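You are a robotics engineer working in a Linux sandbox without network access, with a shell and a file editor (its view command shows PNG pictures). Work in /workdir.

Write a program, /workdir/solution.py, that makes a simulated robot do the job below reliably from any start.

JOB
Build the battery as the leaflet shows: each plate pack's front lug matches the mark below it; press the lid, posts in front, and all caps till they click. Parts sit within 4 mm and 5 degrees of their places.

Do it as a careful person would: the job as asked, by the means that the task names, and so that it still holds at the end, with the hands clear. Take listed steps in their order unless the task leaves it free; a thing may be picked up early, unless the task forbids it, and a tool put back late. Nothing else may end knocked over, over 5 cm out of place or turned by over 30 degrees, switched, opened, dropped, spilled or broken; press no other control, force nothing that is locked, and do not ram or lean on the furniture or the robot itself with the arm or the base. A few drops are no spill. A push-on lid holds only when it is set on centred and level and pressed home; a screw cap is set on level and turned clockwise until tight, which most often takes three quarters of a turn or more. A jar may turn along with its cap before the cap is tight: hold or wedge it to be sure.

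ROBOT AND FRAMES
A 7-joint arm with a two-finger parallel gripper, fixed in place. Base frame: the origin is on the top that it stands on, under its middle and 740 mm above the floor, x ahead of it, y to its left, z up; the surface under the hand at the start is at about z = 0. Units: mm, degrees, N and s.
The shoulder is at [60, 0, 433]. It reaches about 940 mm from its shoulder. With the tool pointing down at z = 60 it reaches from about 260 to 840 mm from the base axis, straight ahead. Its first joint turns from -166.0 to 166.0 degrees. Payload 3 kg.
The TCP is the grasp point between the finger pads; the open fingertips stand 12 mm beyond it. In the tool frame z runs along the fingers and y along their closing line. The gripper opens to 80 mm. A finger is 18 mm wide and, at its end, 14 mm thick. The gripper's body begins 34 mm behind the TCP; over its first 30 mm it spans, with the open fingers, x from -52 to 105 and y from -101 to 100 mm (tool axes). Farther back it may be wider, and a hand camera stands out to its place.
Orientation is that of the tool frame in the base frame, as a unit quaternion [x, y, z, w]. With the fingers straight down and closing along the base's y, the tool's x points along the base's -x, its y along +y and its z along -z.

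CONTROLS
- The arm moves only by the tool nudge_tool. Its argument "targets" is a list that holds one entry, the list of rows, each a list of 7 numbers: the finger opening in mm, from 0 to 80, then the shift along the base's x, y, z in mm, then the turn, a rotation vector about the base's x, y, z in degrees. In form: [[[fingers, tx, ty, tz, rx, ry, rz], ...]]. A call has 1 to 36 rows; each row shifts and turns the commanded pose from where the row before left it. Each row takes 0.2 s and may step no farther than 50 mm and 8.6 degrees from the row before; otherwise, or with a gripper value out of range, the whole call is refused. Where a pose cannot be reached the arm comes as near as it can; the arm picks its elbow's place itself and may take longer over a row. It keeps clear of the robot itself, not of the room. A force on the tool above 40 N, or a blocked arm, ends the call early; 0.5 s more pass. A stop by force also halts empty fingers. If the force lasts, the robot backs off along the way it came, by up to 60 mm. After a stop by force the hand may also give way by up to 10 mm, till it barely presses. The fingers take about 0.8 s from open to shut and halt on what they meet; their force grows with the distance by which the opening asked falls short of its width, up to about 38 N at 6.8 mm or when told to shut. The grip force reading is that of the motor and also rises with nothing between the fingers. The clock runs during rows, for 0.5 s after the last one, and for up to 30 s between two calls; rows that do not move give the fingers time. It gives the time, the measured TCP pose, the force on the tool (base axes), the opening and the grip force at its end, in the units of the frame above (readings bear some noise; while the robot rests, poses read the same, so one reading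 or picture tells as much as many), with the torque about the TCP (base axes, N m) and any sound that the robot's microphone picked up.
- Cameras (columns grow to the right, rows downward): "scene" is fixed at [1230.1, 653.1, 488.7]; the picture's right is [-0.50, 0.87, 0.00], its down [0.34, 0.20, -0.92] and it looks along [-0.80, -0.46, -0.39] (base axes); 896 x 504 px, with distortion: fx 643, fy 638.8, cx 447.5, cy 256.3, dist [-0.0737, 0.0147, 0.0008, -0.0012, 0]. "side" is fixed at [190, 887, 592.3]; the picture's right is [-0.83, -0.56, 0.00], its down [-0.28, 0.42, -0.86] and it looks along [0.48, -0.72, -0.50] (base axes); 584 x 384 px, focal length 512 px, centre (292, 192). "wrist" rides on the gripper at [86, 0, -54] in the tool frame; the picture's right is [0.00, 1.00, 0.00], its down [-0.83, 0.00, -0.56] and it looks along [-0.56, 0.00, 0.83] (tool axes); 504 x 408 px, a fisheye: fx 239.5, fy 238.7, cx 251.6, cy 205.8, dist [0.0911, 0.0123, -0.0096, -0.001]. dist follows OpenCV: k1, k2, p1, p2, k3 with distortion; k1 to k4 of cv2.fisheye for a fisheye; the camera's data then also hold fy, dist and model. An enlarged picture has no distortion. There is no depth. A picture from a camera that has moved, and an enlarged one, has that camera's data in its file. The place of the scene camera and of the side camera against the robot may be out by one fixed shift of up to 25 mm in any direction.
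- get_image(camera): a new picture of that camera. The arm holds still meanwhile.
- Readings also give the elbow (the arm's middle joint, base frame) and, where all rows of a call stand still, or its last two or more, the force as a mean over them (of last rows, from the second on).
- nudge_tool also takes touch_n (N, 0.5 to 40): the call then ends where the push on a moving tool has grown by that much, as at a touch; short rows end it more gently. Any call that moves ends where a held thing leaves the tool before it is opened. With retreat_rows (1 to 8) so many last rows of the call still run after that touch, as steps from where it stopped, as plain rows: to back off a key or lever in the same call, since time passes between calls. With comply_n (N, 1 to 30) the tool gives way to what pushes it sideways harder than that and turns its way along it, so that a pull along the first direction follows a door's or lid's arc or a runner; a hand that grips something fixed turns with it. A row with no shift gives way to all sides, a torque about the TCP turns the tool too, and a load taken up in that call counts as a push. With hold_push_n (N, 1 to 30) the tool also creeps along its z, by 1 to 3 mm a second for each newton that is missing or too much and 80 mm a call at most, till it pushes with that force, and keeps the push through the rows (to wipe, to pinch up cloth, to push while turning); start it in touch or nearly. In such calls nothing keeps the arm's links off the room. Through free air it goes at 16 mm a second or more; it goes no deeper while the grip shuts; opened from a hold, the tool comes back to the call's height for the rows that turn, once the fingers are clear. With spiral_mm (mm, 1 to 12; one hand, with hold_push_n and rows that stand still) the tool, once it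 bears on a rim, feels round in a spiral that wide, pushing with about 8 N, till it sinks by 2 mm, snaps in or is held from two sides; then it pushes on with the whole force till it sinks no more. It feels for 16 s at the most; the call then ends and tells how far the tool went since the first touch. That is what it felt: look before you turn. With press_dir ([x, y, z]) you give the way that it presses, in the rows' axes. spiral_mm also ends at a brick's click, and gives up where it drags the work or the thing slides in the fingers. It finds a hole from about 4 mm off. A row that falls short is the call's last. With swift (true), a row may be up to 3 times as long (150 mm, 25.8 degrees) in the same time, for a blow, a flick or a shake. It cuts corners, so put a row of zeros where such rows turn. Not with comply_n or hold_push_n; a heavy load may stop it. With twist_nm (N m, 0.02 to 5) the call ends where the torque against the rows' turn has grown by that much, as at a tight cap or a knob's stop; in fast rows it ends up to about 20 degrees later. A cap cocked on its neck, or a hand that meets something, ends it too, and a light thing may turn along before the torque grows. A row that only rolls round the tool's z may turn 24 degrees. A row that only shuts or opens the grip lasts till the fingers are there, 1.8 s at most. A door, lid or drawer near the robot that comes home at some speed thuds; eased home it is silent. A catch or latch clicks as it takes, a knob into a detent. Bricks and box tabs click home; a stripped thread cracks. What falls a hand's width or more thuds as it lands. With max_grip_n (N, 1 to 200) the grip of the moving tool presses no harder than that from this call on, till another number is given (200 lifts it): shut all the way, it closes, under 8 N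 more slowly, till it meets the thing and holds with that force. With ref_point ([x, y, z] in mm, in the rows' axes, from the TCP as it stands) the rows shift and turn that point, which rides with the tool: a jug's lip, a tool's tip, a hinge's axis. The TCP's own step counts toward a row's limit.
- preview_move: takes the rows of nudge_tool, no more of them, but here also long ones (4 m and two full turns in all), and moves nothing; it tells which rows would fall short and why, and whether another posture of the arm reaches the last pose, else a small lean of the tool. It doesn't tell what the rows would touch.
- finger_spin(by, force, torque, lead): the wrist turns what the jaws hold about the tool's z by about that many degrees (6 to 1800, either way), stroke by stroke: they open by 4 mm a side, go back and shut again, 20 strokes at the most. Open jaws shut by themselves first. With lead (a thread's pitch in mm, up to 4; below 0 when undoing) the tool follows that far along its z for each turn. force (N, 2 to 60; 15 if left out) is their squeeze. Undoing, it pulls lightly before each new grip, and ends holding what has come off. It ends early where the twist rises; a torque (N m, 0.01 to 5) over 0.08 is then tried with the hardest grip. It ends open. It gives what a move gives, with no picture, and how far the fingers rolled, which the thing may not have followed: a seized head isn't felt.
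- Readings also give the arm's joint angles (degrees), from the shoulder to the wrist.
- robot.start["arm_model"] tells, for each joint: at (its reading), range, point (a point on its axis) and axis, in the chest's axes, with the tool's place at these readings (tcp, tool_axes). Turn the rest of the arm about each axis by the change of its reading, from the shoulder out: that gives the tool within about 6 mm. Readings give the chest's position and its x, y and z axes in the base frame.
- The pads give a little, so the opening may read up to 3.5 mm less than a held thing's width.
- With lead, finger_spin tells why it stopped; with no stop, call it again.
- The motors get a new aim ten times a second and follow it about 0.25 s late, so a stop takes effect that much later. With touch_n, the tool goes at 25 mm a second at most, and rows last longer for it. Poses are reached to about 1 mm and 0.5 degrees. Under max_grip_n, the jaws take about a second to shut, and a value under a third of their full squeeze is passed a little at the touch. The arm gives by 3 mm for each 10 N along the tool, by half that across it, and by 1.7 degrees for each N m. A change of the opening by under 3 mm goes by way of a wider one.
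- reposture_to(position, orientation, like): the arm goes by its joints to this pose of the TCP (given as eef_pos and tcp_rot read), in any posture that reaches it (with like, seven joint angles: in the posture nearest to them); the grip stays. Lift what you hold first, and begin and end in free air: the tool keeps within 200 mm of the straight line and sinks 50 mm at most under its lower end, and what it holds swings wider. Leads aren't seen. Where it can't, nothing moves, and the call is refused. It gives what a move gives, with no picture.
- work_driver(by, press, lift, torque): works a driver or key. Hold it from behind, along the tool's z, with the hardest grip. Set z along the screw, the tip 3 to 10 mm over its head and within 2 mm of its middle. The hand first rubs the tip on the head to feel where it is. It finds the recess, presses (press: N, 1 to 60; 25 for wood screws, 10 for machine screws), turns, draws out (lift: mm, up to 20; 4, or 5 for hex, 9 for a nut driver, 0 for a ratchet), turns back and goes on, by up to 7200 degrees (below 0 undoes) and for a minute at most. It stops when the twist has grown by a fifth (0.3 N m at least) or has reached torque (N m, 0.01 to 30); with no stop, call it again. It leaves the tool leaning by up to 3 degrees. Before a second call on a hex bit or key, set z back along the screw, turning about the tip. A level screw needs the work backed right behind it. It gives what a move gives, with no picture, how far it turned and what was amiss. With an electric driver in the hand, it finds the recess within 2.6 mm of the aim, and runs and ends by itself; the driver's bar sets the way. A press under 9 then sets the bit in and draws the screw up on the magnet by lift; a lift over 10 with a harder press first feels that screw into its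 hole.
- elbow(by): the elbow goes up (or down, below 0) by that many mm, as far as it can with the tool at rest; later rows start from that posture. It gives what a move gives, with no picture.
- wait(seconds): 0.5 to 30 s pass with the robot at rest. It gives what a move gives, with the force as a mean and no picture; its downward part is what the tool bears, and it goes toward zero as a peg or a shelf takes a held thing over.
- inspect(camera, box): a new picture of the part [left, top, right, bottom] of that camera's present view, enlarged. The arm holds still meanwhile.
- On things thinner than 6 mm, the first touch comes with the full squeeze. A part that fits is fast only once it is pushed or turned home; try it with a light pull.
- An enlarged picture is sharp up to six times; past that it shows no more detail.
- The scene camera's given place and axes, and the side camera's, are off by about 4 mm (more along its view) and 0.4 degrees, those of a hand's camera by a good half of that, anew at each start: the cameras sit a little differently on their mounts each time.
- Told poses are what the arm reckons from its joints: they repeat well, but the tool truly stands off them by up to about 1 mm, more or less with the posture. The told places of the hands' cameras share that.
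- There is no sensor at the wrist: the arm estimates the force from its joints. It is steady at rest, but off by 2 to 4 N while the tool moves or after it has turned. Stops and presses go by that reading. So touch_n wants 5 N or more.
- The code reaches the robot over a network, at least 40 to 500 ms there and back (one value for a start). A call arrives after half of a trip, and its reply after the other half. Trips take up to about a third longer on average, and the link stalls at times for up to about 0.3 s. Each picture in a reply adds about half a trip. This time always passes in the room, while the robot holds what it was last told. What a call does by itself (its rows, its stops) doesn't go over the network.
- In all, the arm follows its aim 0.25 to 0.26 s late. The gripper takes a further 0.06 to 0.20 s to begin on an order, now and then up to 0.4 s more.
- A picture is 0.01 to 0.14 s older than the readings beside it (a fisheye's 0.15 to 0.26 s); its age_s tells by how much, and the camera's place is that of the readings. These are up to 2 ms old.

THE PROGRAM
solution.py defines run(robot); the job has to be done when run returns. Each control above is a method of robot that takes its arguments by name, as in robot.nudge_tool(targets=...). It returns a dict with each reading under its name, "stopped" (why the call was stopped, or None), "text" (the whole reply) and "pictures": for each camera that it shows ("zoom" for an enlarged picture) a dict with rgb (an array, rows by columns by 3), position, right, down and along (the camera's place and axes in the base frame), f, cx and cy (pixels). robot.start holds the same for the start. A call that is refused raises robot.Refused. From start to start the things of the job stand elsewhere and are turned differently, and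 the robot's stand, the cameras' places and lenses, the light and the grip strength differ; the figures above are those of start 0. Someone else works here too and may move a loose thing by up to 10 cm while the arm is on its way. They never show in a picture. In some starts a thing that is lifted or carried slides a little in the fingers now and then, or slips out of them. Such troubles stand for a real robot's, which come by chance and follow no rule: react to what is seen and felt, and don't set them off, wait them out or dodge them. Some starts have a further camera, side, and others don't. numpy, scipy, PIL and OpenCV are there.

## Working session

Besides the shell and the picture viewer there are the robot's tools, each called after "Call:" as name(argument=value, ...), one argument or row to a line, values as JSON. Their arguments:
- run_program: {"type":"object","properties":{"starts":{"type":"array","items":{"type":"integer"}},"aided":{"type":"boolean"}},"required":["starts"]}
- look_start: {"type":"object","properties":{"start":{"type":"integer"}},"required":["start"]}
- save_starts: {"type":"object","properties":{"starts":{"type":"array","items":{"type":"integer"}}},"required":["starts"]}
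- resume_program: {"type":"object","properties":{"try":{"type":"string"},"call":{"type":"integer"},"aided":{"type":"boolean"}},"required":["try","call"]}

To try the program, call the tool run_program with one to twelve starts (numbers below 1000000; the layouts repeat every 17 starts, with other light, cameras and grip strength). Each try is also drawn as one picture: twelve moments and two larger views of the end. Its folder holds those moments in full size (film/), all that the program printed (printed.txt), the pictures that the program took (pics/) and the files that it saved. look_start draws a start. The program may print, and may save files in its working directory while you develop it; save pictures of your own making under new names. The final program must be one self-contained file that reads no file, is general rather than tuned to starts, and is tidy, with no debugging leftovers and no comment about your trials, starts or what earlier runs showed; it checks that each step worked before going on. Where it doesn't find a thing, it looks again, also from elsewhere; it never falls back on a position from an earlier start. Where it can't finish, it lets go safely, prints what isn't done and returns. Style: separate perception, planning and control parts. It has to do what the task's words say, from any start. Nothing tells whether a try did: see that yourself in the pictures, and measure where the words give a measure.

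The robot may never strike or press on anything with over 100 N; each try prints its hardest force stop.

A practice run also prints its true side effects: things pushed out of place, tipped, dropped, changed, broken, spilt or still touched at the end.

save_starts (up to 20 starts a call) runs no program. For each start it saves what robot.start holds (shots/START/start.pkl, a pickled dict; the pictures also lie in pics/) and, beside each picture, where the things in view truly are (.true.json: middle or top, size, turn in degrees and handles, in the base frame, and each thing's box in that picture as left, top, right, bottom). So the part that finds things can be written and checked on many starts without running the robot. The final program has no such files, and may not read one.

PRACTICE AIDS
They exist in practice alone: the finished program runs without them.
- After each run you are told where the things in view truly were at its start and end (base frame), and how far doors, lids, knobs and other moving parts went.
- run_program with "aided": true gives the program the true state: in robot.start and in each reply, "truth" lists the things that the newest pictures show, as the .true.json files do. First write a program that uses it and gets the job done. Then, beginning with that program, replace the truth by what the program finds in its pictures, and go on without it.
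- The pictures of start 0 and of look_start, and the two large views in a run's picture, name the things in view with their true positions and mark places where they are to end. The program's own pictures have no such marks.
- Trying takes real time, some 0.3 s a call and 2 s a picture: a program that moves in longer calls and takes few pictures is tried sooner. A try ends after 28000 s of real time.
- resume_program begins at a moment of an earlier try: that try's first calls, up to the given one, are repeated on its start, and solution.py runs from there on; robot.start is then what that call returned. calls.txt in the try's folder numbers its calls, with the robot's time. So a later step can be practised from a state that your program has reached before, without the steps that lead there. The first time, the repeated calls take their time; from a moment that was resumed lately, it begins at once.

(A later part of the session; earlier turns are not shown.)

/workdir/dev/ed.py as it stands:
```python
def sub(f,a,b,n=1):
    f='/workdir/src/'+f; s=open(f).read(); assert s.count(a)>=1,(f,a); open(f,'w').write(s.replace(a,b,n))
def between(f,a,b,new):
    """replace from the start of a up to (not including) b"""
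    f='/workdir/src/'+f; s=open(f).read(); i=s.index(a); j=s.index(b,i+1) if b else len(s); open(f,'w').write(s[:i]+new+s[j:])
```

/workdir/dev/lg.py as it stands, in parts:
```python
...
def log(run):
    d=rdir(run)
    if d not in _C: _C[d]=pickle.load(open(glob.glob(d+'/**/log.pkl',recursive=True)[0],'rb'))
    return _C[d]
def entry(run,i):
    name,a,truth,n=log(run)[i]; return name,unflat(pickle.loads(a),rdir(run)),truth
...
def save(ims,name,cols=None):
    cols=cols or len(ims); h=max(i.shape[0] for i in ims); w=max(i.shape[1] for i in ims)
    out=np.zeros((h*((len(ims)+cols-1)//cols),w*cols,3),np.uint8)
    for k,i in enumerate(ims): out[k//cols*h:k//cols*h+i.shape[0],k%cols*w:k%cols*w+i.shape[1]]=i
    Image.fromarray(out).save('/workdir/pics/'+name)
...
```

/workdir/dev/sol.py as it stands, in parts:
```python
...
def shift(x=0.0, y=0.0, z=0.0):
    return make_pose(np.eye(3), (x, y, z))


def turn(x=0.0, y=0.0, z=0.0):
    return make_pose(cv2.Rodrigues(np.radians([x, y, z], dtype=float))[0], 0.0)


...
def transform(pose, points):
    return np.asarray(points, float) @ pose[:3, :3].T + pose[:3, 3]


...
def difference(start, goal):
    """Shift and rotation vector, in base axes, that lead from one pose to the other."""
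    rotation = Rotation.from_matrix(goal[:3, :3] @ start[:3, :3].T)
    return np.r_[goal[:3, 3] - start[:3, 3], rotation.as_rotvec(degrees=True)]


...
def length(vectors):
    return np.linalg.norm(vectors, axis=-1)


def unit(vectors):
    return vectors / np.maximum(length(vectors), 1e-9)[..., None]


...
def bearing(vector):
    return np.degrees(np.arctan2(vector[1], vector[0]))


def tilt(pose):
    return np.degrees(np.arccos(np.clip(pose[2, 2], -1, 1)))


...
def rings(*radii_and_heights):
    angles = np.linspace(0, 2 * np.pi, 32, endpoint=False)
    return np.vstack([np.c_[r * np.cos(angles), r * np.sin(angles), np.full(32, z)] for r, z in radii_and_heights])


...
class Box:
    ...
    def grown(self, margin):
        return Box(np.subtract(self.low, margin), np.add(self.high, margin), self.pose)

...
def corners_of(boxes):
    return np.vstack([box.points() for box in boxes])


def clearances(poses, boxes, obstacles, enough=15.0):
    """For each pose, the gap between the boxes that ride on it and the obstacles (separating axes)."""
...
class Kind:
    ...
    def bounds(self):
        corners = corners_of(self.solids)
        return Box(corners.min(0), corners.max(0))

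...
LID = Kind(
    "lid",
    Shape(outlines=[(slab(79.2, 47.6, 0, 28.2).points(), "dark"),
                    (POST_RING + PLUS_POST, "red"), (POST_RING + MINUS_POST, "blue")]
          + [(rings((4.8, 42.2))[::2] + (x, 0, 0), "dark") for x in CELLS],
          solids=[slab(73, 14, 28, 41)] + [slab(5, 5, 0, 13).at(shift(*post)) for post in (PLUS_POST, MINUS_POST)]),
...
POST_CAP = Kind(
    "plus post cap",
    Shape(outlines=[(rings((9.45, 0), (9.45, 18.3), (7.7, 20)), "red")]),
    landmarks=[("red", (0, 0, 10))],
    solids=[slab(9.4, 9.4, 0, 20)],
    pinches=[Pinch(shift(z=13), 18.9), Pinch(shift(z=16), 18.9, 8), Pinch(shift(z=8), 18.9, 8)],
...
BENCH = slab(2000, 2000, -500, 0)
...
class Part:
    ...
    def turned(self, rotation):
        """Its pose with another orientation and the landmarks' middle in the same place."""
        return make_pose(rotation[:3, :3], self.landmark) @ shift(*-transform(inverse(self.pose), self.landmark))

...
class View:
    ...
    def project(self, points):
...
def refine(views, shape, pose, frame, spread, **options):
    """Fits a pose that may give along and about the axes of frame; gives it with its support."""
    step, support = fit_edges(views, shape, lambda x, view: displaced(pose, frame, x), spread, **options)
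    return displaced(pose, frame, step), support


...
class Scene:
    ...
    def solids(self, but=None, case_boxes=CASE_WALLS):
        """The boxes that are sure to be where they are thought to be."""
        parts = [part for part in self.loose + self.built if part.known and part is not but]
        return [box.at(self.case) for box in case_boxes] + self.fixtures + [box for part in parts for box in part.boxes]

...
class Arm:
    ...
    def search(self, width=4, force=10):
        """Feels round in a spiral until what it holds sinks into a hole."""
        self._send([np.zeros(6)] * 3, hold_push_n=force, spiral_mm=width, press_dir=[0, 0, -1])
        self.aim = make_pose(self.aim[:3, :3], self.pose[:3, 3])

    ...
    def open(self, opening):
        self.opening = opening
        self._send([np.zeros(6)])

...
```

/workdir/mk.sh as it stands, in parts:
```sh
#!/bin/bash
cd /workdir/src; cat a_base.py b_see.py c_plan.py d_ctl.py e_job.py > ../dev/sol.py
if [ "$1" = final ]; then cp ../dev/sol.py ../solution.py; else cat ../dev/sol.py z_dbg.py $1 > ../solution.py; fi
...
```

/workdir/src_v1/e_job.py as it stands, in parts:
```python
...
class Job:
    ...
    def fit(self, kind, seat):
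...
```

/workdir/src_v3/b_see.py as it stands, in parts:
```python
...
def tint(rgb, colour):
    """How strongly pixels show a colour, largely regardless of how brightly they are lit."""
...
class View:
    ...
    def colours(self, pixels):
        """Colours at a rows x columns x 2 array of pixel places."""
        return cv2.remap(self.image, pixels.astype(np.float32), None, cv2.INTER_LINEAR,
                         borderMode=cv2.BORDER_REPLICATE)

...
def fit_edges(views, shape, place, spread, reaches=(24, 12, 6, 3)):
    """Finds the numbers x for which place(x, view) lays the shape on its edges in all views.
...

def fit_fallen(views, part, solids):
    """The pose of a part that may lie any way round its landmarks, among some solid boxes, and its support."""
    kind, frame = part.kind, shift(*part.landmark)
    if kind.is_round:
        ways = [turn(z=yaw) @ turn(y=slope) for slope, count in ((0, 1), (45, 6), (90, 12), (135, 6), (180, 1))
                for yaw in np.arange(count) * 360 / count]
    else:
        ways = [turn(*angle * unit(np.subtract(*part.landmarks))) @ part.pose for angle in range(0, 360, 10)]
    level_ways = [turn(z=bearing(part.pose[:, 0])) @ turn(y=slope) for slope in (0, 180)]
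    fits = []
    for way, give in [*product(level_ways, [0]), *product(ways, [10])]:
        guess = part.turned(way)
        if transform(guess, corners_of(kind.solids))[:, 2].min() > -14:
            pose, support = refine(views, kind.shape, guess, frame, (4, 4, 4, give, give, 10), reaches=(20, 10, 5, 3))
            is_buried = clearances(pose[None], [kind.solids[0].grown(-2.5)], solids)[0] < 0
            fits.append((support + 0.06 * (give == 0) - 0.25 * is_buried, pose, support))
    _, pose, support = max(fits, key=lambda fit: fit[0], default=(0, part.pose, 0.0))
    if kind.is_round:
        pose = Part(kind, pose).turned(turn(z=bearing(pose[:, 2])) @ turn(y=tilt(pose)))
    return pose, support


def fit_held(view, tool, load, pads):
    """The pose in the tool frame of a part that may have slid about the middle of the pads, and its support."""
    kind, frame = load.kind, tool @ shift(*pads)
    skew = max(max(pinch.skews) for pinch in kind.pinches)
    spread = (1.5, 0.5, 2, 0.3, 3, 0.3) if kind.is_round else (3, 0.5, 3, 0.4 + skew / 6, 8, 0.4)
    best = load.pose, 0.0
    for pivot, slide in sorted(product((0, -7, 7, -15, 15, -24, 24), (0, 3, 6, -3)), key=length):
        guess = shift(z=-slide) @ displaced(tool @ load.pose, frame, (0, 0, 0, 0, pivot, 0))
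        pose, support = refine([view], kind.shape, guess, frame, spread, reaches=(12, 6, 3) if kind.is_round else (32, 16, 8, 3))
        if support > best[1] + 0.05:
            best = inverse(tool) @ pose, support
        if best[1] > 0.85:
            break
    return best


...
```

Call:
resume_program(
  try="025_start37",
  call=164,
  aided=true,
)

```text
start 37: the program ran to its end; ended at 357 s after 25 calls; force stops 0; side effects: build lid is still touched; picture: runs/026_start37/film.png
truly, at the start (base frame, mm): plate pack middle [835.0, 105.0, 57.0], turned 180.0 degrees; plate pack middle [785.0, 105.0, 57.0], turned 180.0 degrees; plate pack middle [735.0, 105.0, 57.0], turned 180.0 degrees; plate pack middle [385.0, 105.0, 57.0], turned 0.0 degrees; plate pack middle [335.0, 105.0, 57.0], turned 0.0 degrees; plate pack middle [285.0, 105.0, 57.0], turned 0.0 degrees; battery lid middle [788.0, 374.0, 22.0], turned 76.0 degrees; vent cap middle [335.0, 260.0, 21.0], turned 180.0 degrees; vent cap middle [295.0, 260.0, 21.0], turned 180.0 degrees; vent cap middle [255.0, 260.0, 21.0], turned 180.0 degrees; vent cap middle [335.0, 220.0, 21.0], turned 180.0 degrees; vent cap middle [295.0, 220.0, 21.0], turned 180.0 degrees; vent cap middle [255.0, 220.0, 21.0], turned 180.0 degrees; plus post cap middle [482.0, 341.0, 10.0], turned 147.0 degrees; battery case middle [560.0, 205.0, 52.0], turned 180.0 degrees; leaflet middle [647.0, -148.0, 133.0], turned 178.0 degrees
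truly, at the end (base frame, mm): plate pack middle [622.0, 206.0, 62.0], turned 180.0 degrees; plate pack middle [573.0, 205.0, 62.0], turned 180.0 degrees; plate pack middle [524.0, 205.0, 62.0], turned 180.0 degrees; plate pack middle [500.0, 205.0, 62.0], turned 0.0 degrees; plate pack middle [549.0, 205.0, 62.0], turned 0.0 degrees; plate pack middle [598.0, 205.0, 62.0], turned 0.0 degrees; battery lid middle [560.0, 205.0, 129.0], turned -180.0 degrees; vent cap middle [335.0, 260.0, 21.0], turned 180.0 degrees; vent cap middle [295.0, 260.0, 21.0], turned 180.0 degrees; vent cap middle [255.0, 260.0, 21.0], turned 180.0 degrees; vent cap middle [335.0, 220.0, 21.0], turned 180.0 degrees; vent cap middle [295.0, 220.0, 21.0], turned 180.0 degrees; vent cap middle [255.0, 220.0, 21.0], turned 180.0 degrees; plus post cap middle [482.0, 341.0, 10.0], turned 147.0 degrees; battery case middle [560.0, 205.0, 52.0], turned 180.0 degrees; leaflet middle [647.0, -148.0, 133.0], turned 178.0 degrees
```

```bash
cd /workdir && sed -E 's/ q\[[^]]*\] e\[[^]]*\]//; s/ nudge//; s/  +/ /g' runs/026*/printed.txt | grep -v aimerr | cut -c1-150 | head -50
```

```text
[('battery lid', [560.0, 205.0, 113.0], 0), ('battery case', [560.0, 205.0, 52.0], 0)]
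 #2 t322.1 n3 [559.7, 205.8, 169.8] F[0.2, 2.5, -1.2] g37.8/0.1 
 #3 t323.8 n1 [560.0, 205.8, 169.9] F[0.1, 2.1, -0.8] g0.0/31.6 
 #4 t326.7 n10 [560.6, 204.9, 146.5] F[0.9, -0.4, 2.2] g0.0/31.9 stopped in row 10: TOUCH 
 #5 t328.1 n3 [560.7, 204.9, 146.5] F[-1.0, -0.6, 7.0] g0.0/31.5 
 #6 t329.6 n3 [560.7, 205.0, 146.5] F[-3.0, -1.3, 12.1] g0.0/31.5 
 #7 t331.1 n3 [560.8, 205.1, 146.4] F[-3.3, -4.1, 16.6] g0.0/31.8 
 #8 t332.5 n3 [561.0, 205.1, 146.4] F[-6.5, -3.7, 21.2] g0.0/31.3 
 #9 t334.0 n3 [561.0, 205.2, 146.4] F[-5.0, -4.3, 25.0] g0.0/32.0 
 #10 t335.4 n3 [561.0, 205.2, 146.4] F[-8.2, -3.7, 30.3] g0.0/31.3 
[('battery lid', [560.0, 205.0, 113.0], 0), ('battery case', [561.0, 205.0, 52.0], 0)]
 #12 t338.6 n9 [559.7, 205.4, 169.8] F[1.8, -1.4, -0.4] g0.0/31.6 
[('battery lid', [560.0, 205.0, 113.0], 0), ('battery case', [560.0, 205.0, 52.0], 0)]
 #14 t340.6 n1 [559.7, 205.4, 169.7] F[1.6, -1.6, -0.1] g39.9/0.1 
 #15 t343.3 n9 [560.2, 205.4, 134.0] F[-0.4, -3.0, 0.7] g39.9/0.1 
 #16 t344.7 n1 [560.3, 205.4, 134.1] F[-0.1, -3.4, 0.7] g28.0/40.9 
 #17 t346.2 n3 [560.3, 205.4, 134.1] F[1.1, -2.9, -5.4] g28.0/40.5 
 #18 t347.6 n3 [560.3, 205.5, 137.8] F[1.6, -1.3, -1.3] g28.0/41.0 {'heard': 'pop'}
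 #19 t349.1 n3 [560.1, 205.3, 139.4] F[1.5, -1.4, -2.3] g28.0/40.9 
 #20 t350.5 n3 [560.4, 205.4, 141.9] F[1.7, -1.0, -2.4] g28.0/41.3 
 #21 t352.0 n3 [560.3, 205.3, 144.0] F[2.1, -0.8, -2.3] g28.0/40.7 
 #22 t353.4 n3 [560.2, 205.5, 145.7] F[2.2, 0.3, -1.6] g28.0/40.6 
 #23 t354.9 n3 [560.4, 205.4, 148.0] F[1.9, -0.8, -2.3] g28.0/40.2 
 #24 t356.4 n3 [560.1, 205.4, 149.8] F[1.3, -1.4, -2.8] g28.0/41.4 
[('battery lid', [560.0, 205.0, 128.0], 0), ('battery case', [560.0, 205.0, 52.0], 0)]
real 29 cpu 1
 
```

```bash
cd /workdir && grep -ho "'heard': '[^']*'" runs/*/printed.txt | sort | uniq -c; grep -l "pop'" runs/*/printed.txt; grep -E "fit_fallen.*post cap" runs/*/printed.txt | sed -E 's/  +/ /g; s/printed.txt:fit_fallen//; s/runs.//' | cut -c1-160
```

```text
      1 'heard': 'pop'
    272 'heard': 'snap'
      6 'heard': 'snap, pop'
      2 'heard': 'snap, snap'
     40 'heard': 'thud'
      1 'heard': 'thud, thud'
runs/015_start15/printed.txt
runs/016_start7/printed.txt
runs/024_start14/printed.txt
runs/025_start26/printed.txt
runs/025_start31/printed.txt
runs/025_start37/printed.txt
runs/026_start37/printed.txt
015_start14/[32] @133 (0.2s) support 0.00 plus post cap mid [590.4 207.8 84.4] yaw 0.0 tilt 0.0 | ERR [169.4 25.8 74.4] true yaw 158.0 tilt 0
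015_start8/[40] @163 (0.2s) support 0.00 plus post cap mid [426.1 212.9 10. ] yaw 0.0 tilt 0.0 | ERR [ 4.1 -100.1 0. ] true yaw -175.0 tilt 90
015_start8/[42] @177 (1.5s) support 0.97 plus post cap mid [422.4 314.2 10.6] yaw 95.1 tilt 92.0 | ERR [0.4 1.2 0.6] true yaw -175.0 tilt 90
016_start9/[166] @683 (1.1s) support 1.00 plus post cap mid [447.6 348.2 13. ] yaw 0.0 tilt 0.0 | ERR [0.6 0.2 3. ] true yaw -162.0 tilt 180
016_start9/[171] @719 (1.4s) support 0.94 plus post cap mid [492.8 314.6 11.2] yaw -17.1 tilt 88.7 | ERR [0.8 0.6 1.2] true yaw -107.0 tilt 90
016_start9/[176] @746 (1.2s) support 1.00 plus post cap mid [461.2 377.6 10. ] yaw -166.2 tilt 89.7 | ERR [1.2 0.6 0. ] true yaw 104.0 tilt 90
024_start10/[133] @672 (1.0s) support 0.97 plus post cap mid [ 239.6 -528.1 10.4] yaw 0.0 tilt 0.0 | ERR [-0.4 -0.1 0.4] true yaw 87.0 tilt 0
025_start32/[90] @313 (1.0s) support 0.89 plus post cap mid [484.6 76.7 8.7] yaw 177.9 tilt 180.0
025_start32/[95] @342 (1.5s) support 0.83 plus post cap mid [540.4 66.7 10. ] yaw 98.4 tilt 90.3
025_start36/[114] @439 (1.3s) support 0.84 plus post cap mid [501.5 305.1 10.1] yaw 80.5 tilt 0.8
```

```bash
cd /workdir && grep -E -B4 -A2 "snap, (pop|snap)'" runs/*/printed.txt | sed -E 's/ q\[[^]]*\] e\[[^]]*\]//; s/ nudge//; s/  +/ /g; s/.printed.txt//; s/runs.//' | grep -v aimerr | cut -c1-190
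```

```text
015_start15-fit_held[98] @429 (0.0s) support 1.00 slide [-2.53 -0.24 1.4 0.24 1.97 -0.14] vent cap mid [549.1 274.9 171.9] yaw 149.5 tilt 1.9 | ERR [-0.9 0.9 -0.1] true yaw 94.0 tilt 1
015_start15-fit_fixture[99] @429 (0.0s) support 0.84 moved [-0.04 -0.04 -0.35]
015_start15- #430 t776.1 n4 [560.3, 239.8, 187.3] F[0.1, 3.0, 0.0] g13.9/30.0 held [-0.8 -0.3 17.3] tilt 2 
015_start15- #431 t777.6 n4 [560.2, 239.4, 164.9] F[-0.4, 2.7, 1.6] g13.9/29.8 held [-0.7 0.1 16.8] tilt 2 
015_start15: #432 t779.9 n6 [560.3, 239.7, 151.7] F[-0.9, -0.7, 0.7] g13.9/30.5 held [-1.2 -0.4 16.8] tilt 1 stopped in row 6: TOUCH {'heard': 'snap, pop'}
015_start15- #433 t781.3 n3 [560.2, 239.6, 151.7] F[-0.9, -0.8, 0.3] g13.9/30.1 
015_start15- #434 t782.5 n1 [560.2, 239.6, 151.7] F[-0.9, -1.3, 0.5] g23.8/0.1 
--
015_start15-fit_held[109] @454 (0.0s) support 1.00 slide [ 0.91 0.72 -1.6 0.04 0.41 -0. ] plus post cap mid [431. 239.9 169.7] yaw 89.6 tilt 0.6 | ERR [-1. -0.1 0.7] true yaw 116.0 tilt 0
015_start15-fit_fixture[110] @454 (0.0s) support 0.84 moved [ 0.04 -0.05 -0.14]
015_start15- #455 t825.9 n3 [432.4, 213.8, 177.2] F[-1.0, 1.1, -0.5] g18.3/29.8 held [0.8 0.4 7.2] tilt 0 
015_start15- #456 t827.7 n5 [432.2, 214.0, 151.8] F[-0.2, 0.3, -0.5] g18.3/29.8 held [1. 0.2 7.8] tilt 0 
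015_start15: #457 t830.0 n7 [432.4, 213.7, 137.3] F[0.1, 0.6, -0.7] g18.3/29.7 held [0.7 0.4 7.3] tilt 0 stopped in row 7: TOUCH {'heard': 'snap, snap'}
015_start15- #458 t831.3 n3 [432.4, 213.7, 137.3] F[0.0, 1.2, -2.4] g18.3/29.9 
015_start15- #459 t832.9 n1 [432.5, 213.7, 138.5] F[0.1, 0.4, 0.3] g28.4/0.0 
--
016_start7- #1060 t2159.7 n3 [534.4, -242.4, 183.9] F[-0.4, -2.9, 2.0] g13.9/24.7 held [-1.5 -0. 12.8] tilt 2 
016_start7- #1061 t2161.6 n4 [534.3, -242.7, 161.7] F[0.4, -2.8, 3.1] g13.9/24.6 held [-1.5 0.3 13.6] tilt 2 
016_start7- #1062 t2163.5 n6 [533.7, -242.6, 151.2] F[-1.6, -1.0, 0.5] g13.9/25.5 held [-1.2 -0.1 13.2] tilt 2 stopped in row 6: TOUCH 
016_start7- #1063 t2164.9 n3 [533.9, -242.6, 151.1] F[-2.6, 0.0, 3.7] g13.9/24.8 held [-1.2 -0.2 14.1] tilt 2 
016_start7: #1064 t2166.3 n3 [533.6, -243.0, 149.5] F[-6.6, 4.1, 7.4] g13.9/24.5 held [-1. 0.3 13.5] tilt 2 {'heard': 'snap, pop'}
016_start7- #1065 t2167.7 n3 [533.5, -242.9, 149.5] F[-2.9, 1.8, 2.4] g13.9/25.5 
016_start7- #1066 t2169.5 n1 [533.5, -242.9, 149.5] F[-2.0, 0.5, -1.2] g24.0/0.0 {'heard': 'snap'}
--
024_start14-fit_fixture[76] @300 (0.0s) support 0.62 moved [1.04 2.4 0.12]
024_start14- #301 t565.5 n4 [573.5, 207.5, 184.6] F[-1.2, -0.3, -0.7] g13.9/43.3 held [ 0.1 0.6 12.6] tilt 1 
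024_start14- #302 t567.1 n4 [573.2, 207.1, 161.4] F[-0.3, 0.7, 1.5] g13.9/43.6 held [-0.4 0.8 12.4] tilt 1 
024_start14- #303 t568.8 n6 [573.2, 206.2, 156.6] F[-1.2, -1.1, -0.9] g13.9/43.1 held [-0.3 0.7 12.6] tilt 1 stopped in row 4: TOUCH 
024_start14: #304 t579.2 n3 [572.6, 203.3, 150.1] F[0.1, 2.6, -1.4] g13.9/43.0 held [-0.6 0.3 12.1] tilt 0 stopped in row 3: it sank and bears again, or is held from two sides; the commanded
024_start14- #305 t580.6 n2 [572.8, 203.5, 149.9] F[-0.3, 0.4, 1.5] g13.9/42.6 held [-0.3 0.3 11.9] tilt 0 stopped in row 2: TOUCH 
024_start14- #306 t582.0 n3 [572.8, 203.6, 149.9] F[-0.6, -0.1, 0.9] g13.9/43.1 
--
024_start14-fit_fixture[81] @320 (0.0s) support 0.62 moved [ 2.09 1.09 -0.06]
024_start14- #321 t608.9 n3 [599.0, 206.0, 184.3] F[-0.9, 0.9, 1.6] g13.9/43.0 held [-0.1 -0.1 12.3] tilt 0 
024_start14- #322 t610.5 n4 [599.2, 205.5, 161.7] F[-1.0, 2.3, 2.3] g13.9/43.2 held [-0.2 0.5 12.7] tilt 0 
024_start14- #323 t612.3 n6 [599.6, 205.5, 158.0] F[-1.0, -1.7, -0.7] g13.9/43.0 held [ 0.1 0.6 13. ] tilt 1 stopped in row 5: TOUCH 
024_start14: #324 t615.0 n3 [598.6, 204.7, 149.4] F[0.3, -1.7, 1.2] g13.9/43.0 held [ 0.2 0.5 12.4] tilt 1 stopped in row 3: it sank and bears again, or is held from two sides; the commanded
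024_start14- #325 t616.6 n2 [598.6, 204.7, 149.4] F[0.3, 0.3, 0.1] g13.9/43.4 held [ 0.2 0.5 12.4] tilt 1 stopped in row 2: TOUCH 
024_start14- #326 t618.0 n3 [598.6, 204.7, 149.4] F[0.1, 0.3, -0.4] g13.9/43.5 
--
025_start26-fit_fixture[91] @299 (0.0s) support 1.00 moved [1.41 2.07 0.29]
025_start26- #300 t497.8 n4 [618.6, 240.7, 177.5] F[1.1, -4.1, 0.3] g18.2/36.1 
025_start26- #301 t499.4 n5 [619.2, 240.8, 154.2] F[1.3, -3.0, 0.8] g18.2/36.6 
025_start26- #302 t501.0 n7 [619.2, 239.6, 147.1] F[0.1, -1.4, -0.9] g18.2/35.9 stopped in row 5: TOUCH 
025_start26: #303 t510.3 n3 [618.3, 236.7, 139.7] F[1.3, 1.2, -1.0] g18.2/35.3 stopped in row 3: it sank and bears again, or is held from two sides; the commanded pose is now the measured on
025_start26- #304 t511.6 n2 [618.6, 236.8, 139.6] F[0.2, 0.9, 3.4] g18.2/35.4 stopped in row 2: TOUCH 
025_start26- #305 t512.8 n3 [618.1, 236.7, 139.6] F[1.9, 0.4, 4.3] g18.2/36.0 
--
025_start31-fit_fixture[96] @342 (0.0s) support 0.97 moved [ 1.01 2.3 -0.17]
025_start31- #343 t657.9 n4 [619.9, 239.8, 177.8] F[-0.2, -3.5, 3.4] g17.9/40.8 
025_start31- #344 t659.7 n5 [619.3, 239.5, 153.1] F[-0.1, -0.9, 3.4] g17.9/40.4 
025_start31- #345 t661.3 n7 [619.6, 239.4, 149.2] F[1.0, -2.7, 2.1] g17.9/40.9 stopped in row 4: TOUCH 
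025_start31: #346 t664.6 n3 [619.0, 238.2, 139.0] F[1.4, -0.9, -0.1] g17.9/40.8 stopped in row 3: it sank and bears again, or is held from two sides; the commanded pose is now the measured o
025_start31- #347 t666.1 n2 [619.2, 238.0, 138.9] F[-1.6, -0.6, 3.2] g17.9/41.1 stopped in row 2: TOUCH 
025_start31- #348 t667.5 n3 [619.2, 238.2, 138.9] F[-2.2, -1.0, 2.7] g17.9/40.6 
--
025_start37-fit_fixture[91] @306 (0.1s) support 1.00 moved [0.87 1.58 0.17]
025_start37- #307 t584.9 n4 [618.9, 240.1, 177.0] F[1.2, 1.4, 1.1] g18.2/41.3 
025_start37- #308 t586.8 n5 [619.2, 240.3, 152.7] F[2.2, 0.2, 0.6] g18.2/40.4 
025_start37- #309 t588.6 n7 [619.3, 239.4, 146.8] F[-2.0, -1.3, 1.6] g18.2/40.7 stopped in row 5: TOUCH 
025_start37: #310 t591.4 n3 [618.7, 239.3, 138.5] F[-1.5, 0.2, 3.2] g18.2/41.1 stopped in row 3: it sank and bears again, or is held from two sides; the commanded pose is now the measured on
025_start37- #311 t593.2 n2 [618.9, 239.3, 138.4] F[-0.9, -1.6, 0.8] g18.2/40.8 stopped in row 2: TOUCH 
025_start37- #312 t594.6 n3 [618.9, 239.3, 138.4] F[-0.8, -1.7, 0.4] g18.2/41.0 
```

```bash
cd /workdir && for r in 015_start15 024_start14 025_start26 025_start31 025_start37; do echo $r $(grep -E "heard|^DONE" runs/$r/printed.txt | sed -E "s/^ +#([0-9]+).*'heard': '([^']*)'.*/\1:\2/; s/DONE .*/|/" | tr '\n' ' '); done; grep -E "^  #303 " runs/025_start26/printed.txt; cd dev; cat > t8.py <<'E'
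from lg import *
for run in ((25,26),(25,31),(24,14),(25,27),(25,29),(25,33)):
    print(run)
    L=log(run); seen=False
    for i,e in enumerate(L):
        if e[0] not in ('fit_fixture','fit_resting'): continue
        a=pickle.loads(e[1])
        if e[0]=='fit_resting' and a[1]['Part'][0]=='lid' and a[1]['Part'][1][2,3]>80:
            n,(views,part),t=entry(run,i); P=part.pose
            p,s=refine(views,LID.shape,P,P@shift(z=35),(3,3,3,1,1,1),reaches=(20,10,5,3)); print('  inspect',difference(P@shift(z=35),p@shift(z=35)),round(s,2))
        if e[0]=='fit_fixture' and a[1]['Shape']=='lid':
            n,(v,shape,P),t=entry(run,i); F=P@shift(z=35); o=[]
            for spread in ((1,1,0,0,0,.3),(1,1,1,0,0,.3),(1,1,1,.3,.3,.3)):
                p,s=refine([v],shape,P,F,spread,reaches=(12,8,4,2)); d=difference(F,p@shift(z=35)); o.append(f"{d[np.flatnonzero(spread)[:-1]].round(1)} {s:.2f}")
            print('   ',*[x.ljust(24) for x in o])
E
python3 t8.py
```

```text
015_start15 | 52:thud | | | | 247:snap | 300:snap | 318:snap | 338:snap | 355:snap | 377:snap | 390:thud 432:snap, pop | 457:snap, snap |
024_start14 36:thud | | | | | 180:snap | 202:snap | 219:snap | 232:thud 285:snap | 304:snap, pop | 324:snap, snap |
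025_start26 | | | | | | 161:snap | 183:snap | 200:snap | 218:snap | 238:snap | 256:snap | 278:snap | 303:snap, pop |
025_start31 | | | | | | 167:snap | 189:snap | 206:snap | 224:snap | 243:snap | 258:thud 298:snap | 320:snap | 346:snap, pop |
025_start37 | | | | | | 163:snap | 186:snap | 206:snap | 225:snap | 245:snap | 264:snap | 285:snap | 310:snap, pop |
  #303 t510.3 nudge n3 [618.3, 236.7, 139.7] F[1.3, 1.2, -1.0] g18.2/35.3 q[22, 36, 0, 113, 0, 29, -66] e[294, 98, 638]  stopped in row 3: it sank and bears again, or is held from two sides; the commanded pose is now the measured one {'the tool went since the first touch': [-0.9, -2.9, -0.1], 'heard': 'snap, pop'}
(25, 26)
  inspect [ 0.24 -0.29  2.18  0.04 -0.15 -0.17] 0.77
    [0.6 0.9] 0.52           [-0.5 -0.8  2.8] 0.70    [-0.4 -0.7  2.5  0.4 -0.3] 0.73
    [0.8 1.8] 0.59           [ 0.1 -0.6  2.4] 0.77    [ 0.1 -0.5  2.2  0.4 -0.2] 0.77
    [0.9 2. ] 0.74           [0.2 0.2 1.7] 0.80       [ 0.4  0.3  1.3  0.5 -0. ] 0.78
    [0.9 1.9] 0.60           [-0.5 -1.   3. ] 0.86    [-0.2 -0.7  2.4  0.3 -0. ] 0.86
    [1.9 1.6] 0.60           [-0.2 -0.5  2.2] 0.81    [-0.1 -0.5  1.9  0.3 -0.3] 0.83
    [1.3 1.2] 0.80           [-0.1 -0.6  1.9] 0.94    [-0.1 -0.8  1.8  0.2 -0.1] 0.94
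    [1.4 2.1] 1.00           [1.2 0.8 1.1] 1.00       [1.2 0.8 1.1 0.  0. ] 1.00
(25, 31)
  inspect [-0.16 -0.56  1.86 -0.07 -0.15 -0.25] 0.77
    [0.5 0.8] 0.60           [-0.3 -0.4  1.7] 0.75    [-0.4 -0.6  1.9  0.3 -0.3] 0.78
    [0.6 1.8] 0.69           [-0.2  0.   1.7] 0.74    [0.  0.2 1.3 0.3 0.1] 0.76
    [0.7 1.9] 0.69           [0.1 0.5 1.4] 0.81       [ 0.2  0.5  1.1  0.4 -0. ] 0.81
    [1.1 2. ] 0.48           [-0.5 -0.4  2.5] 0.87    [-0.4 -0.3  2.3  0.1 -0. ] 0.87
    [-0.7  3.1] 0.42         [ 0.6 -0.2  2. ] 0.75    [ 0.7 -0.3  1.9  0.3  0.1] 0.86
    [1.8 1.4] 0.79           [0.1 0.1 2. ] 0.87       [ 0.1 -0.   1.8  0.2 -0.1] 0.87
    [1.  2.3] 0.97           [0.8 1.  1. ] 0.97       [0.8 0.9 1.  0.1 0.1] 0.97
(24, 14)
  inspect [-0.24  0.57  2.06 -0.09 -0.05  0.21] 0.78
    [0.4 1.8] 0.60           [-0.4  0.5  2.1] 0.77    [-0.4  0.4  2.1  0.3 -0.3] 0.78
    [0.6 2.8] 0.61           [-0.1  0.5  2.1] 0.74    [-0.1  0.7  2.   0.3 -0.2] 0.74
    [0.9 2.9] 0.68           [0.2 1.1 1.6] 0.78       [ 0.4  1.3  1.3  0.4 -0.2] 0.80
    [0.9 2.5] 0.55           [-0.4  0.3  2.2] 0.84    [-0.2  0.5  1.9  0.1 -0.1] 0.84
    [2.1 1.1] 0.62           [ 0.1 -1.   2.1] 0.81    [ 0.2 -0.9  1.8  0.2 -0.3] 0.83
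(25, 27)
  inspect [ 0.09 -0.68  0.66 -0.19 -0.13  0.08] 0.87
    [-0.1 -0.5] 0.77         [-0.3 -0.   1. ] 0.83    [-0.4 -0.   1.1 -0.3 -0.2] 0.84
    [ 0.3 -1.1] 0.65         [-0.3 -0.3  1.1] 0.74    [-0.4 -0.2  1.  -0.3 -0.3] 0.74
    [ 0.3 -0.2] 0.81         [0.  0.2 0.8] 0.82       [-0.   0.1  0.6 -0.3 -0.3] 0.84
    [ 0.4 -0.7] 0.80         [-0.   0.2  1. ] 0.84    [-0.1  0.2  0.9 -0.2 -0.2] 0.85
    [ 0.4 -0.9] 0.82         [-0.  -0.2  1.1] 0.85    [-0.  -0.2  0.9 -0.1 -0.1] 0.85
    [ 0.3 -0.5] 0.89         [-0.  -0.1  0.8] 0.85    [-0.1 -0.1  0.7 -0.  -0.1] 0.85
    [ 0.5 -1. ] 0.97         [ 0.3 -1.   0.1] 0.97    [ 0.3 -1.   0.2 -0.   0.1] 0.97
(25, 29)
  inspect [ 0.34 -0.15  0.34  0.28 -0.08 -0.11] 0.74
    [ 0.9 -0.1] 0.71         [ 0.2 -1.2  1.6] 0.73    [ 0.3 -1.1  1.3  0.3 -0.2] 0.74
    [0.9 0.9] 0.69           [ 0.3 -0.6  1.5] 0.74    [ 0.4 -0.5  1.2  0.4 -0. ] 0.73
    [1.5 0.6] 0.78           [ 0.9 -0.5  1. ] 0.78    [ 1.2 -0.3  0.5  0.5 -0.1] 0.80
    [0.8 1.6] 0.62           [-0.6 -0.6  2.3] 0.86    [-0.3 -0.3  1.8  0.2 -0. ] 0.82
    [1.6 1.6] 0.72           [0.3 0.3 1.4] 0.82       [ 0.4  0.2  1.2  0.3 -0.2] 0.80
    [1.2 1.8] 0.81           [0.4 1.4 1.2] 0.94       [0.4 1.1 1.2 0.3 0. ] 0.94
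    [0.4 2.4] 1.00           [0.2 1.3 0.9] 1.00       [0.2 1.3 0.9 0.1 0.1] 1.00
(25, 33)
  inspect [ 0.75 -0.2   1.21  0.18 -0.05  0.05] 0.78
    [ 0.8 -0.2] 0.73         [ 0.1 -0.1  0.8] 0.81    [ 0.1 -0.1  0.8 -0.1 -0.3] 0.82
    [ 0.9 -0.4] 0.66         [-0.1 -0.3  1. ] 0.84    [-0.1 -0.3  1.   0.  -0.3] 0.84
    [ 1.  -0.6] 0.85         [-0.1 -0.5  1. ] 0.86    [-0.1 -0.5  0.9  0.1 -0.3] 0.86
    [ 0.5 -0.3] 0.86         [-0.2 -0.3  0.7] 0.85    [-0.2 -0.2  0.5  0.1 -0.2] 0.86
    [ 0.7 -0.3] 0.87         [ 0.2 -0.2  0.5] 0.86    [ 0.1 -0.2  0.3  0.  -0.2] 0.84
    [0.8 0.3] 0.96           [0.4 0.3 0.6] 0.85       [0.4 0.3 0.6 0.  0. ] 0.85
    [0.9 0.8] 0.79           [ 1.1 -0.1  1.1] 0.88    [ 1.1 -0.1  1.3 -0.3  0.1] 0.88
```

```bash
cd /workdir/dev; cat > t7.py <<'E'
from lg import *
ims=[]
for run,i in (((16,9),166),((16,9),171),((15,8),42)):
    n,(views,part,*_),t=entry(run,i)
    for v in views:
        im=np.clip(v.image,0,255).astype(np.uint8); c=v.project(part.landmarks)[0].astype(int); r=int(20*v.focal[0]/length(part.landmark-v.eye))
        ims.append(cv2.resize(im[max(c[1]-r,0):c[1]+r,max(c[0]-r,0):c[0]+r],(200,200)))
save(ims,'v1.png',5)
E
python3 t7.py
```

```text
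(no output)
```

View /workdir/pics/v1.png

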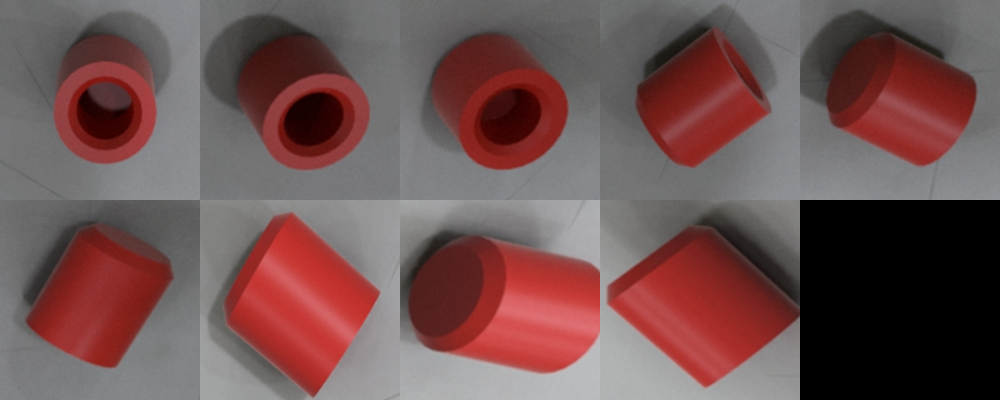

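```bash
cd /workdir/dev; python3 - <<'E'
from ed import *
between('b_see.py','def fit_fallen(','def fit_held(','''def support_for(views, shape, pose):
    """The share of a shape's edges that are found when each picture may be slightly out of place."""
    def place(x, view):
        return shift(*x.reshape(-1, 3)[views.index(view)]) @ pose

    return fit_edges(views, shape, place, np.ones(3 * len(views)), reaches=(12, 6, 3))[1]


def with_bore_at_foot(views, pose):
    """The pose of the post cap, turned end for end if need be: a dark bore tells its open end."""
    ways = [pose, pose @ shift(z=POST_CAP.bounds.high[2]) @ turn(y=180)]
    facing = np.array([[-unit(view.eye - way[:3, 3]) @ way[:3, 2] for view in views] for way in ways])
    end, view = facing.max(1).argmax(), views[facing.max(0).argmax()]
    pixels = view.project(transform(ways[end], rings((8.3, 0), (3.5, 0))))
    rim, middle = tint(view.colours(pixels.reshape(2, -1, 2)), "dark")
    print("   bore", facing.max().round(2), end, (np.percentile(middle, 80) - np.median(rim)).round(3))
    return ways[end if np.percentile(middle, 80) - np.median(rim) > 0.13 else 1 - end]


def fit_fallen(views, part, solids):
    """The pose of a part that may lie any way round its landmarks, among some solid boxes, and its support."""
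    kind, frame = part.kind, shift(*part.landmark)
    if kind.is_round:
        ways = [turn(z=yaw) @ turn(y=slope) for slope, count in ((0, 1), (45, 6), (90, 12), (135, 6), (180, 1))
                for yaw in np.arange(count) * 360 / count]
    else:
        ways = [turn(*angle * unit(np.subtract(*part.landmarks))) @ part.pose for angle in range(0, 360, 10)]
    upright = turn(z=bearing(part.pose[:, 0]))
    fits = []
    for way, give, bonus in [(upright, 0, 0.09), (upright @ turn(y=180), 0, 0.04), *product(ways, [10], [0])]:
        guess = part.turned(way)
        if transform(guess, corners_of(kind.solids))[:, 2].min() > -14:
            pose, support = refine(views, kind.shape, guess, frame, (4, 4, 4, give, give, 10), reaches=(24, 12, 6, 3))
            is_buried = clearances(pose[None], [kind.solids[0].grown(-2.5)], solids)[0] < 0
            fits.append((support, bonus - 0.25 * is_buried, pose))
    fits = [(support_for(views, kind.shape, pose), bonus, pose)
            for _, bonus, pose in sorted(fits, key=lambda fit: sum(fit[:2]))[-8:]]
    support, _, pose = max(fits, key=lambda fit: sum(fit[:2]), default=(0.0, 0, part.pose))
    if kind is POST_CAP:
        pose = with_bore_at_foot(views, pose)
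    if kind.is_round:
        pose = Part(kind, pose).turned(turn(z=bearing(pose[:, 2])) @ turn(y=tilt(pose)))
    return pose, support


''')
E
cd ..; ./mk.sh; cd dev; cat > t9.py <<'E'
from lg import *
import re,time
NM={"plate pack": "plate pack", "lid": "battery lid", "vent cap": "vent cap", "plus post cap": "plus post cap"}
jobs=[]
for d in sorted(glob.glob('/workdir/runs/0*_start*')):
    r,s=map(int,re.findall(r'(\d+)_start(\d+)',d)[0])
    if r not in eval(sys.argv[1]) or not glob.glob(d+'/**/log.pkl',recursive=True): continue
    for l in open(d+'/printed.txt'):
        m=re.match(r'fit_fallen\[(\d+)\].*support ([\d.]+) (.*) mid \[(.*?)\] yaw (\S+) tilt (\S+)',l)
        if m and re.search(sys.argv[2],m[3]): jobs.append(((r,s),int(m[1]),float(m[2]),np.array(m[4].split(),float),float(m[6])))
def f(j):
    run,i,s0,m0,t0=j
    n,(views,part,*so),truth=entry(run,i); pose,s=fit_fallen(views,part,so[0] if so else [BENCH]); m=Part(part.kind,pose).middle
    L=[t for t in truth if t['name']==NM[part.kind.name]]; o=f"{run} {i} {part.kind.name[:5]} s {s0:.2f}>{s:.2f} tilt {t0:.0f}>{tilt(pose):.0f} z {m[2]:.0f}"
    if L:
        t=min(L,key=lambda t:length(m-t['centre'])); o+=f" true {t['tilt']} err {length(m0-t['centre']):.1f}>{length(m-t['centre']):.1f}"
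    return o
from multiprocessing import Pool
with Pool(2) as P:
    for o in P.imap(f,jobs): print(o,flush=True)
E
export OMP_NUM_THREADS=1 OPENBLAS_NUM_THREADS=1; time python3 -u t9.py '(15,16,24,25)' post
```

```text
   bore 1.0 1 -0.009
(15, 14) 32 plus  s 0.00>0.00 tilt 0>0 z 84 true 0 err 186.8>186.9
   bore 1.0 1 0.002
(15, 8) 40 plus  s 0.00>0.00 tilt 0>0 z 10 true 90 err 100.2>100.2
   bore 0.62 1 0.097
(15, 8) 42 plus  s 0.97>0.99 tilt 92>90 z 11 true 90 err 1.4>1.4
   bore 0.95 1 0.446
(16, 9) 166 plus  s 1.00>1.00 tilt 0>180 z 13 true 180 err 3.1>3.1
   bore 0.45 1 0.068
(16, 9) 171 plus  s 0.94>1.00 tilt 89>89 z 11 true 90 err 1.6>1.7
   bore 0.32 0 0.229
(16, 9) 176 plus  s 1.00>1.00 tilt 90>90 z 10 true 90 err 1.3>1.4
   bore 0.96 1 -0.081
(24, 10) 133 plus  s 0.97>0.98 tilt 0>0 z 10 true 0 err 0.6>0.6
   bore 0.95 1 -0.102
(25, 32) 90 plus  s 0.89>0.95 tilt 180>0 z 10
   bore 0.46 1 0.063
(25, 32) 95 plus  s 0.83>0.99 tilt 90>90 z 10
   bore 0.95 1 -0.082
(25, 36) 114 plus  s 0.84>0.97 tilt 1>0 z 10
real	0m6.439s
user	0m11.715s
sys	0m0.148s
```

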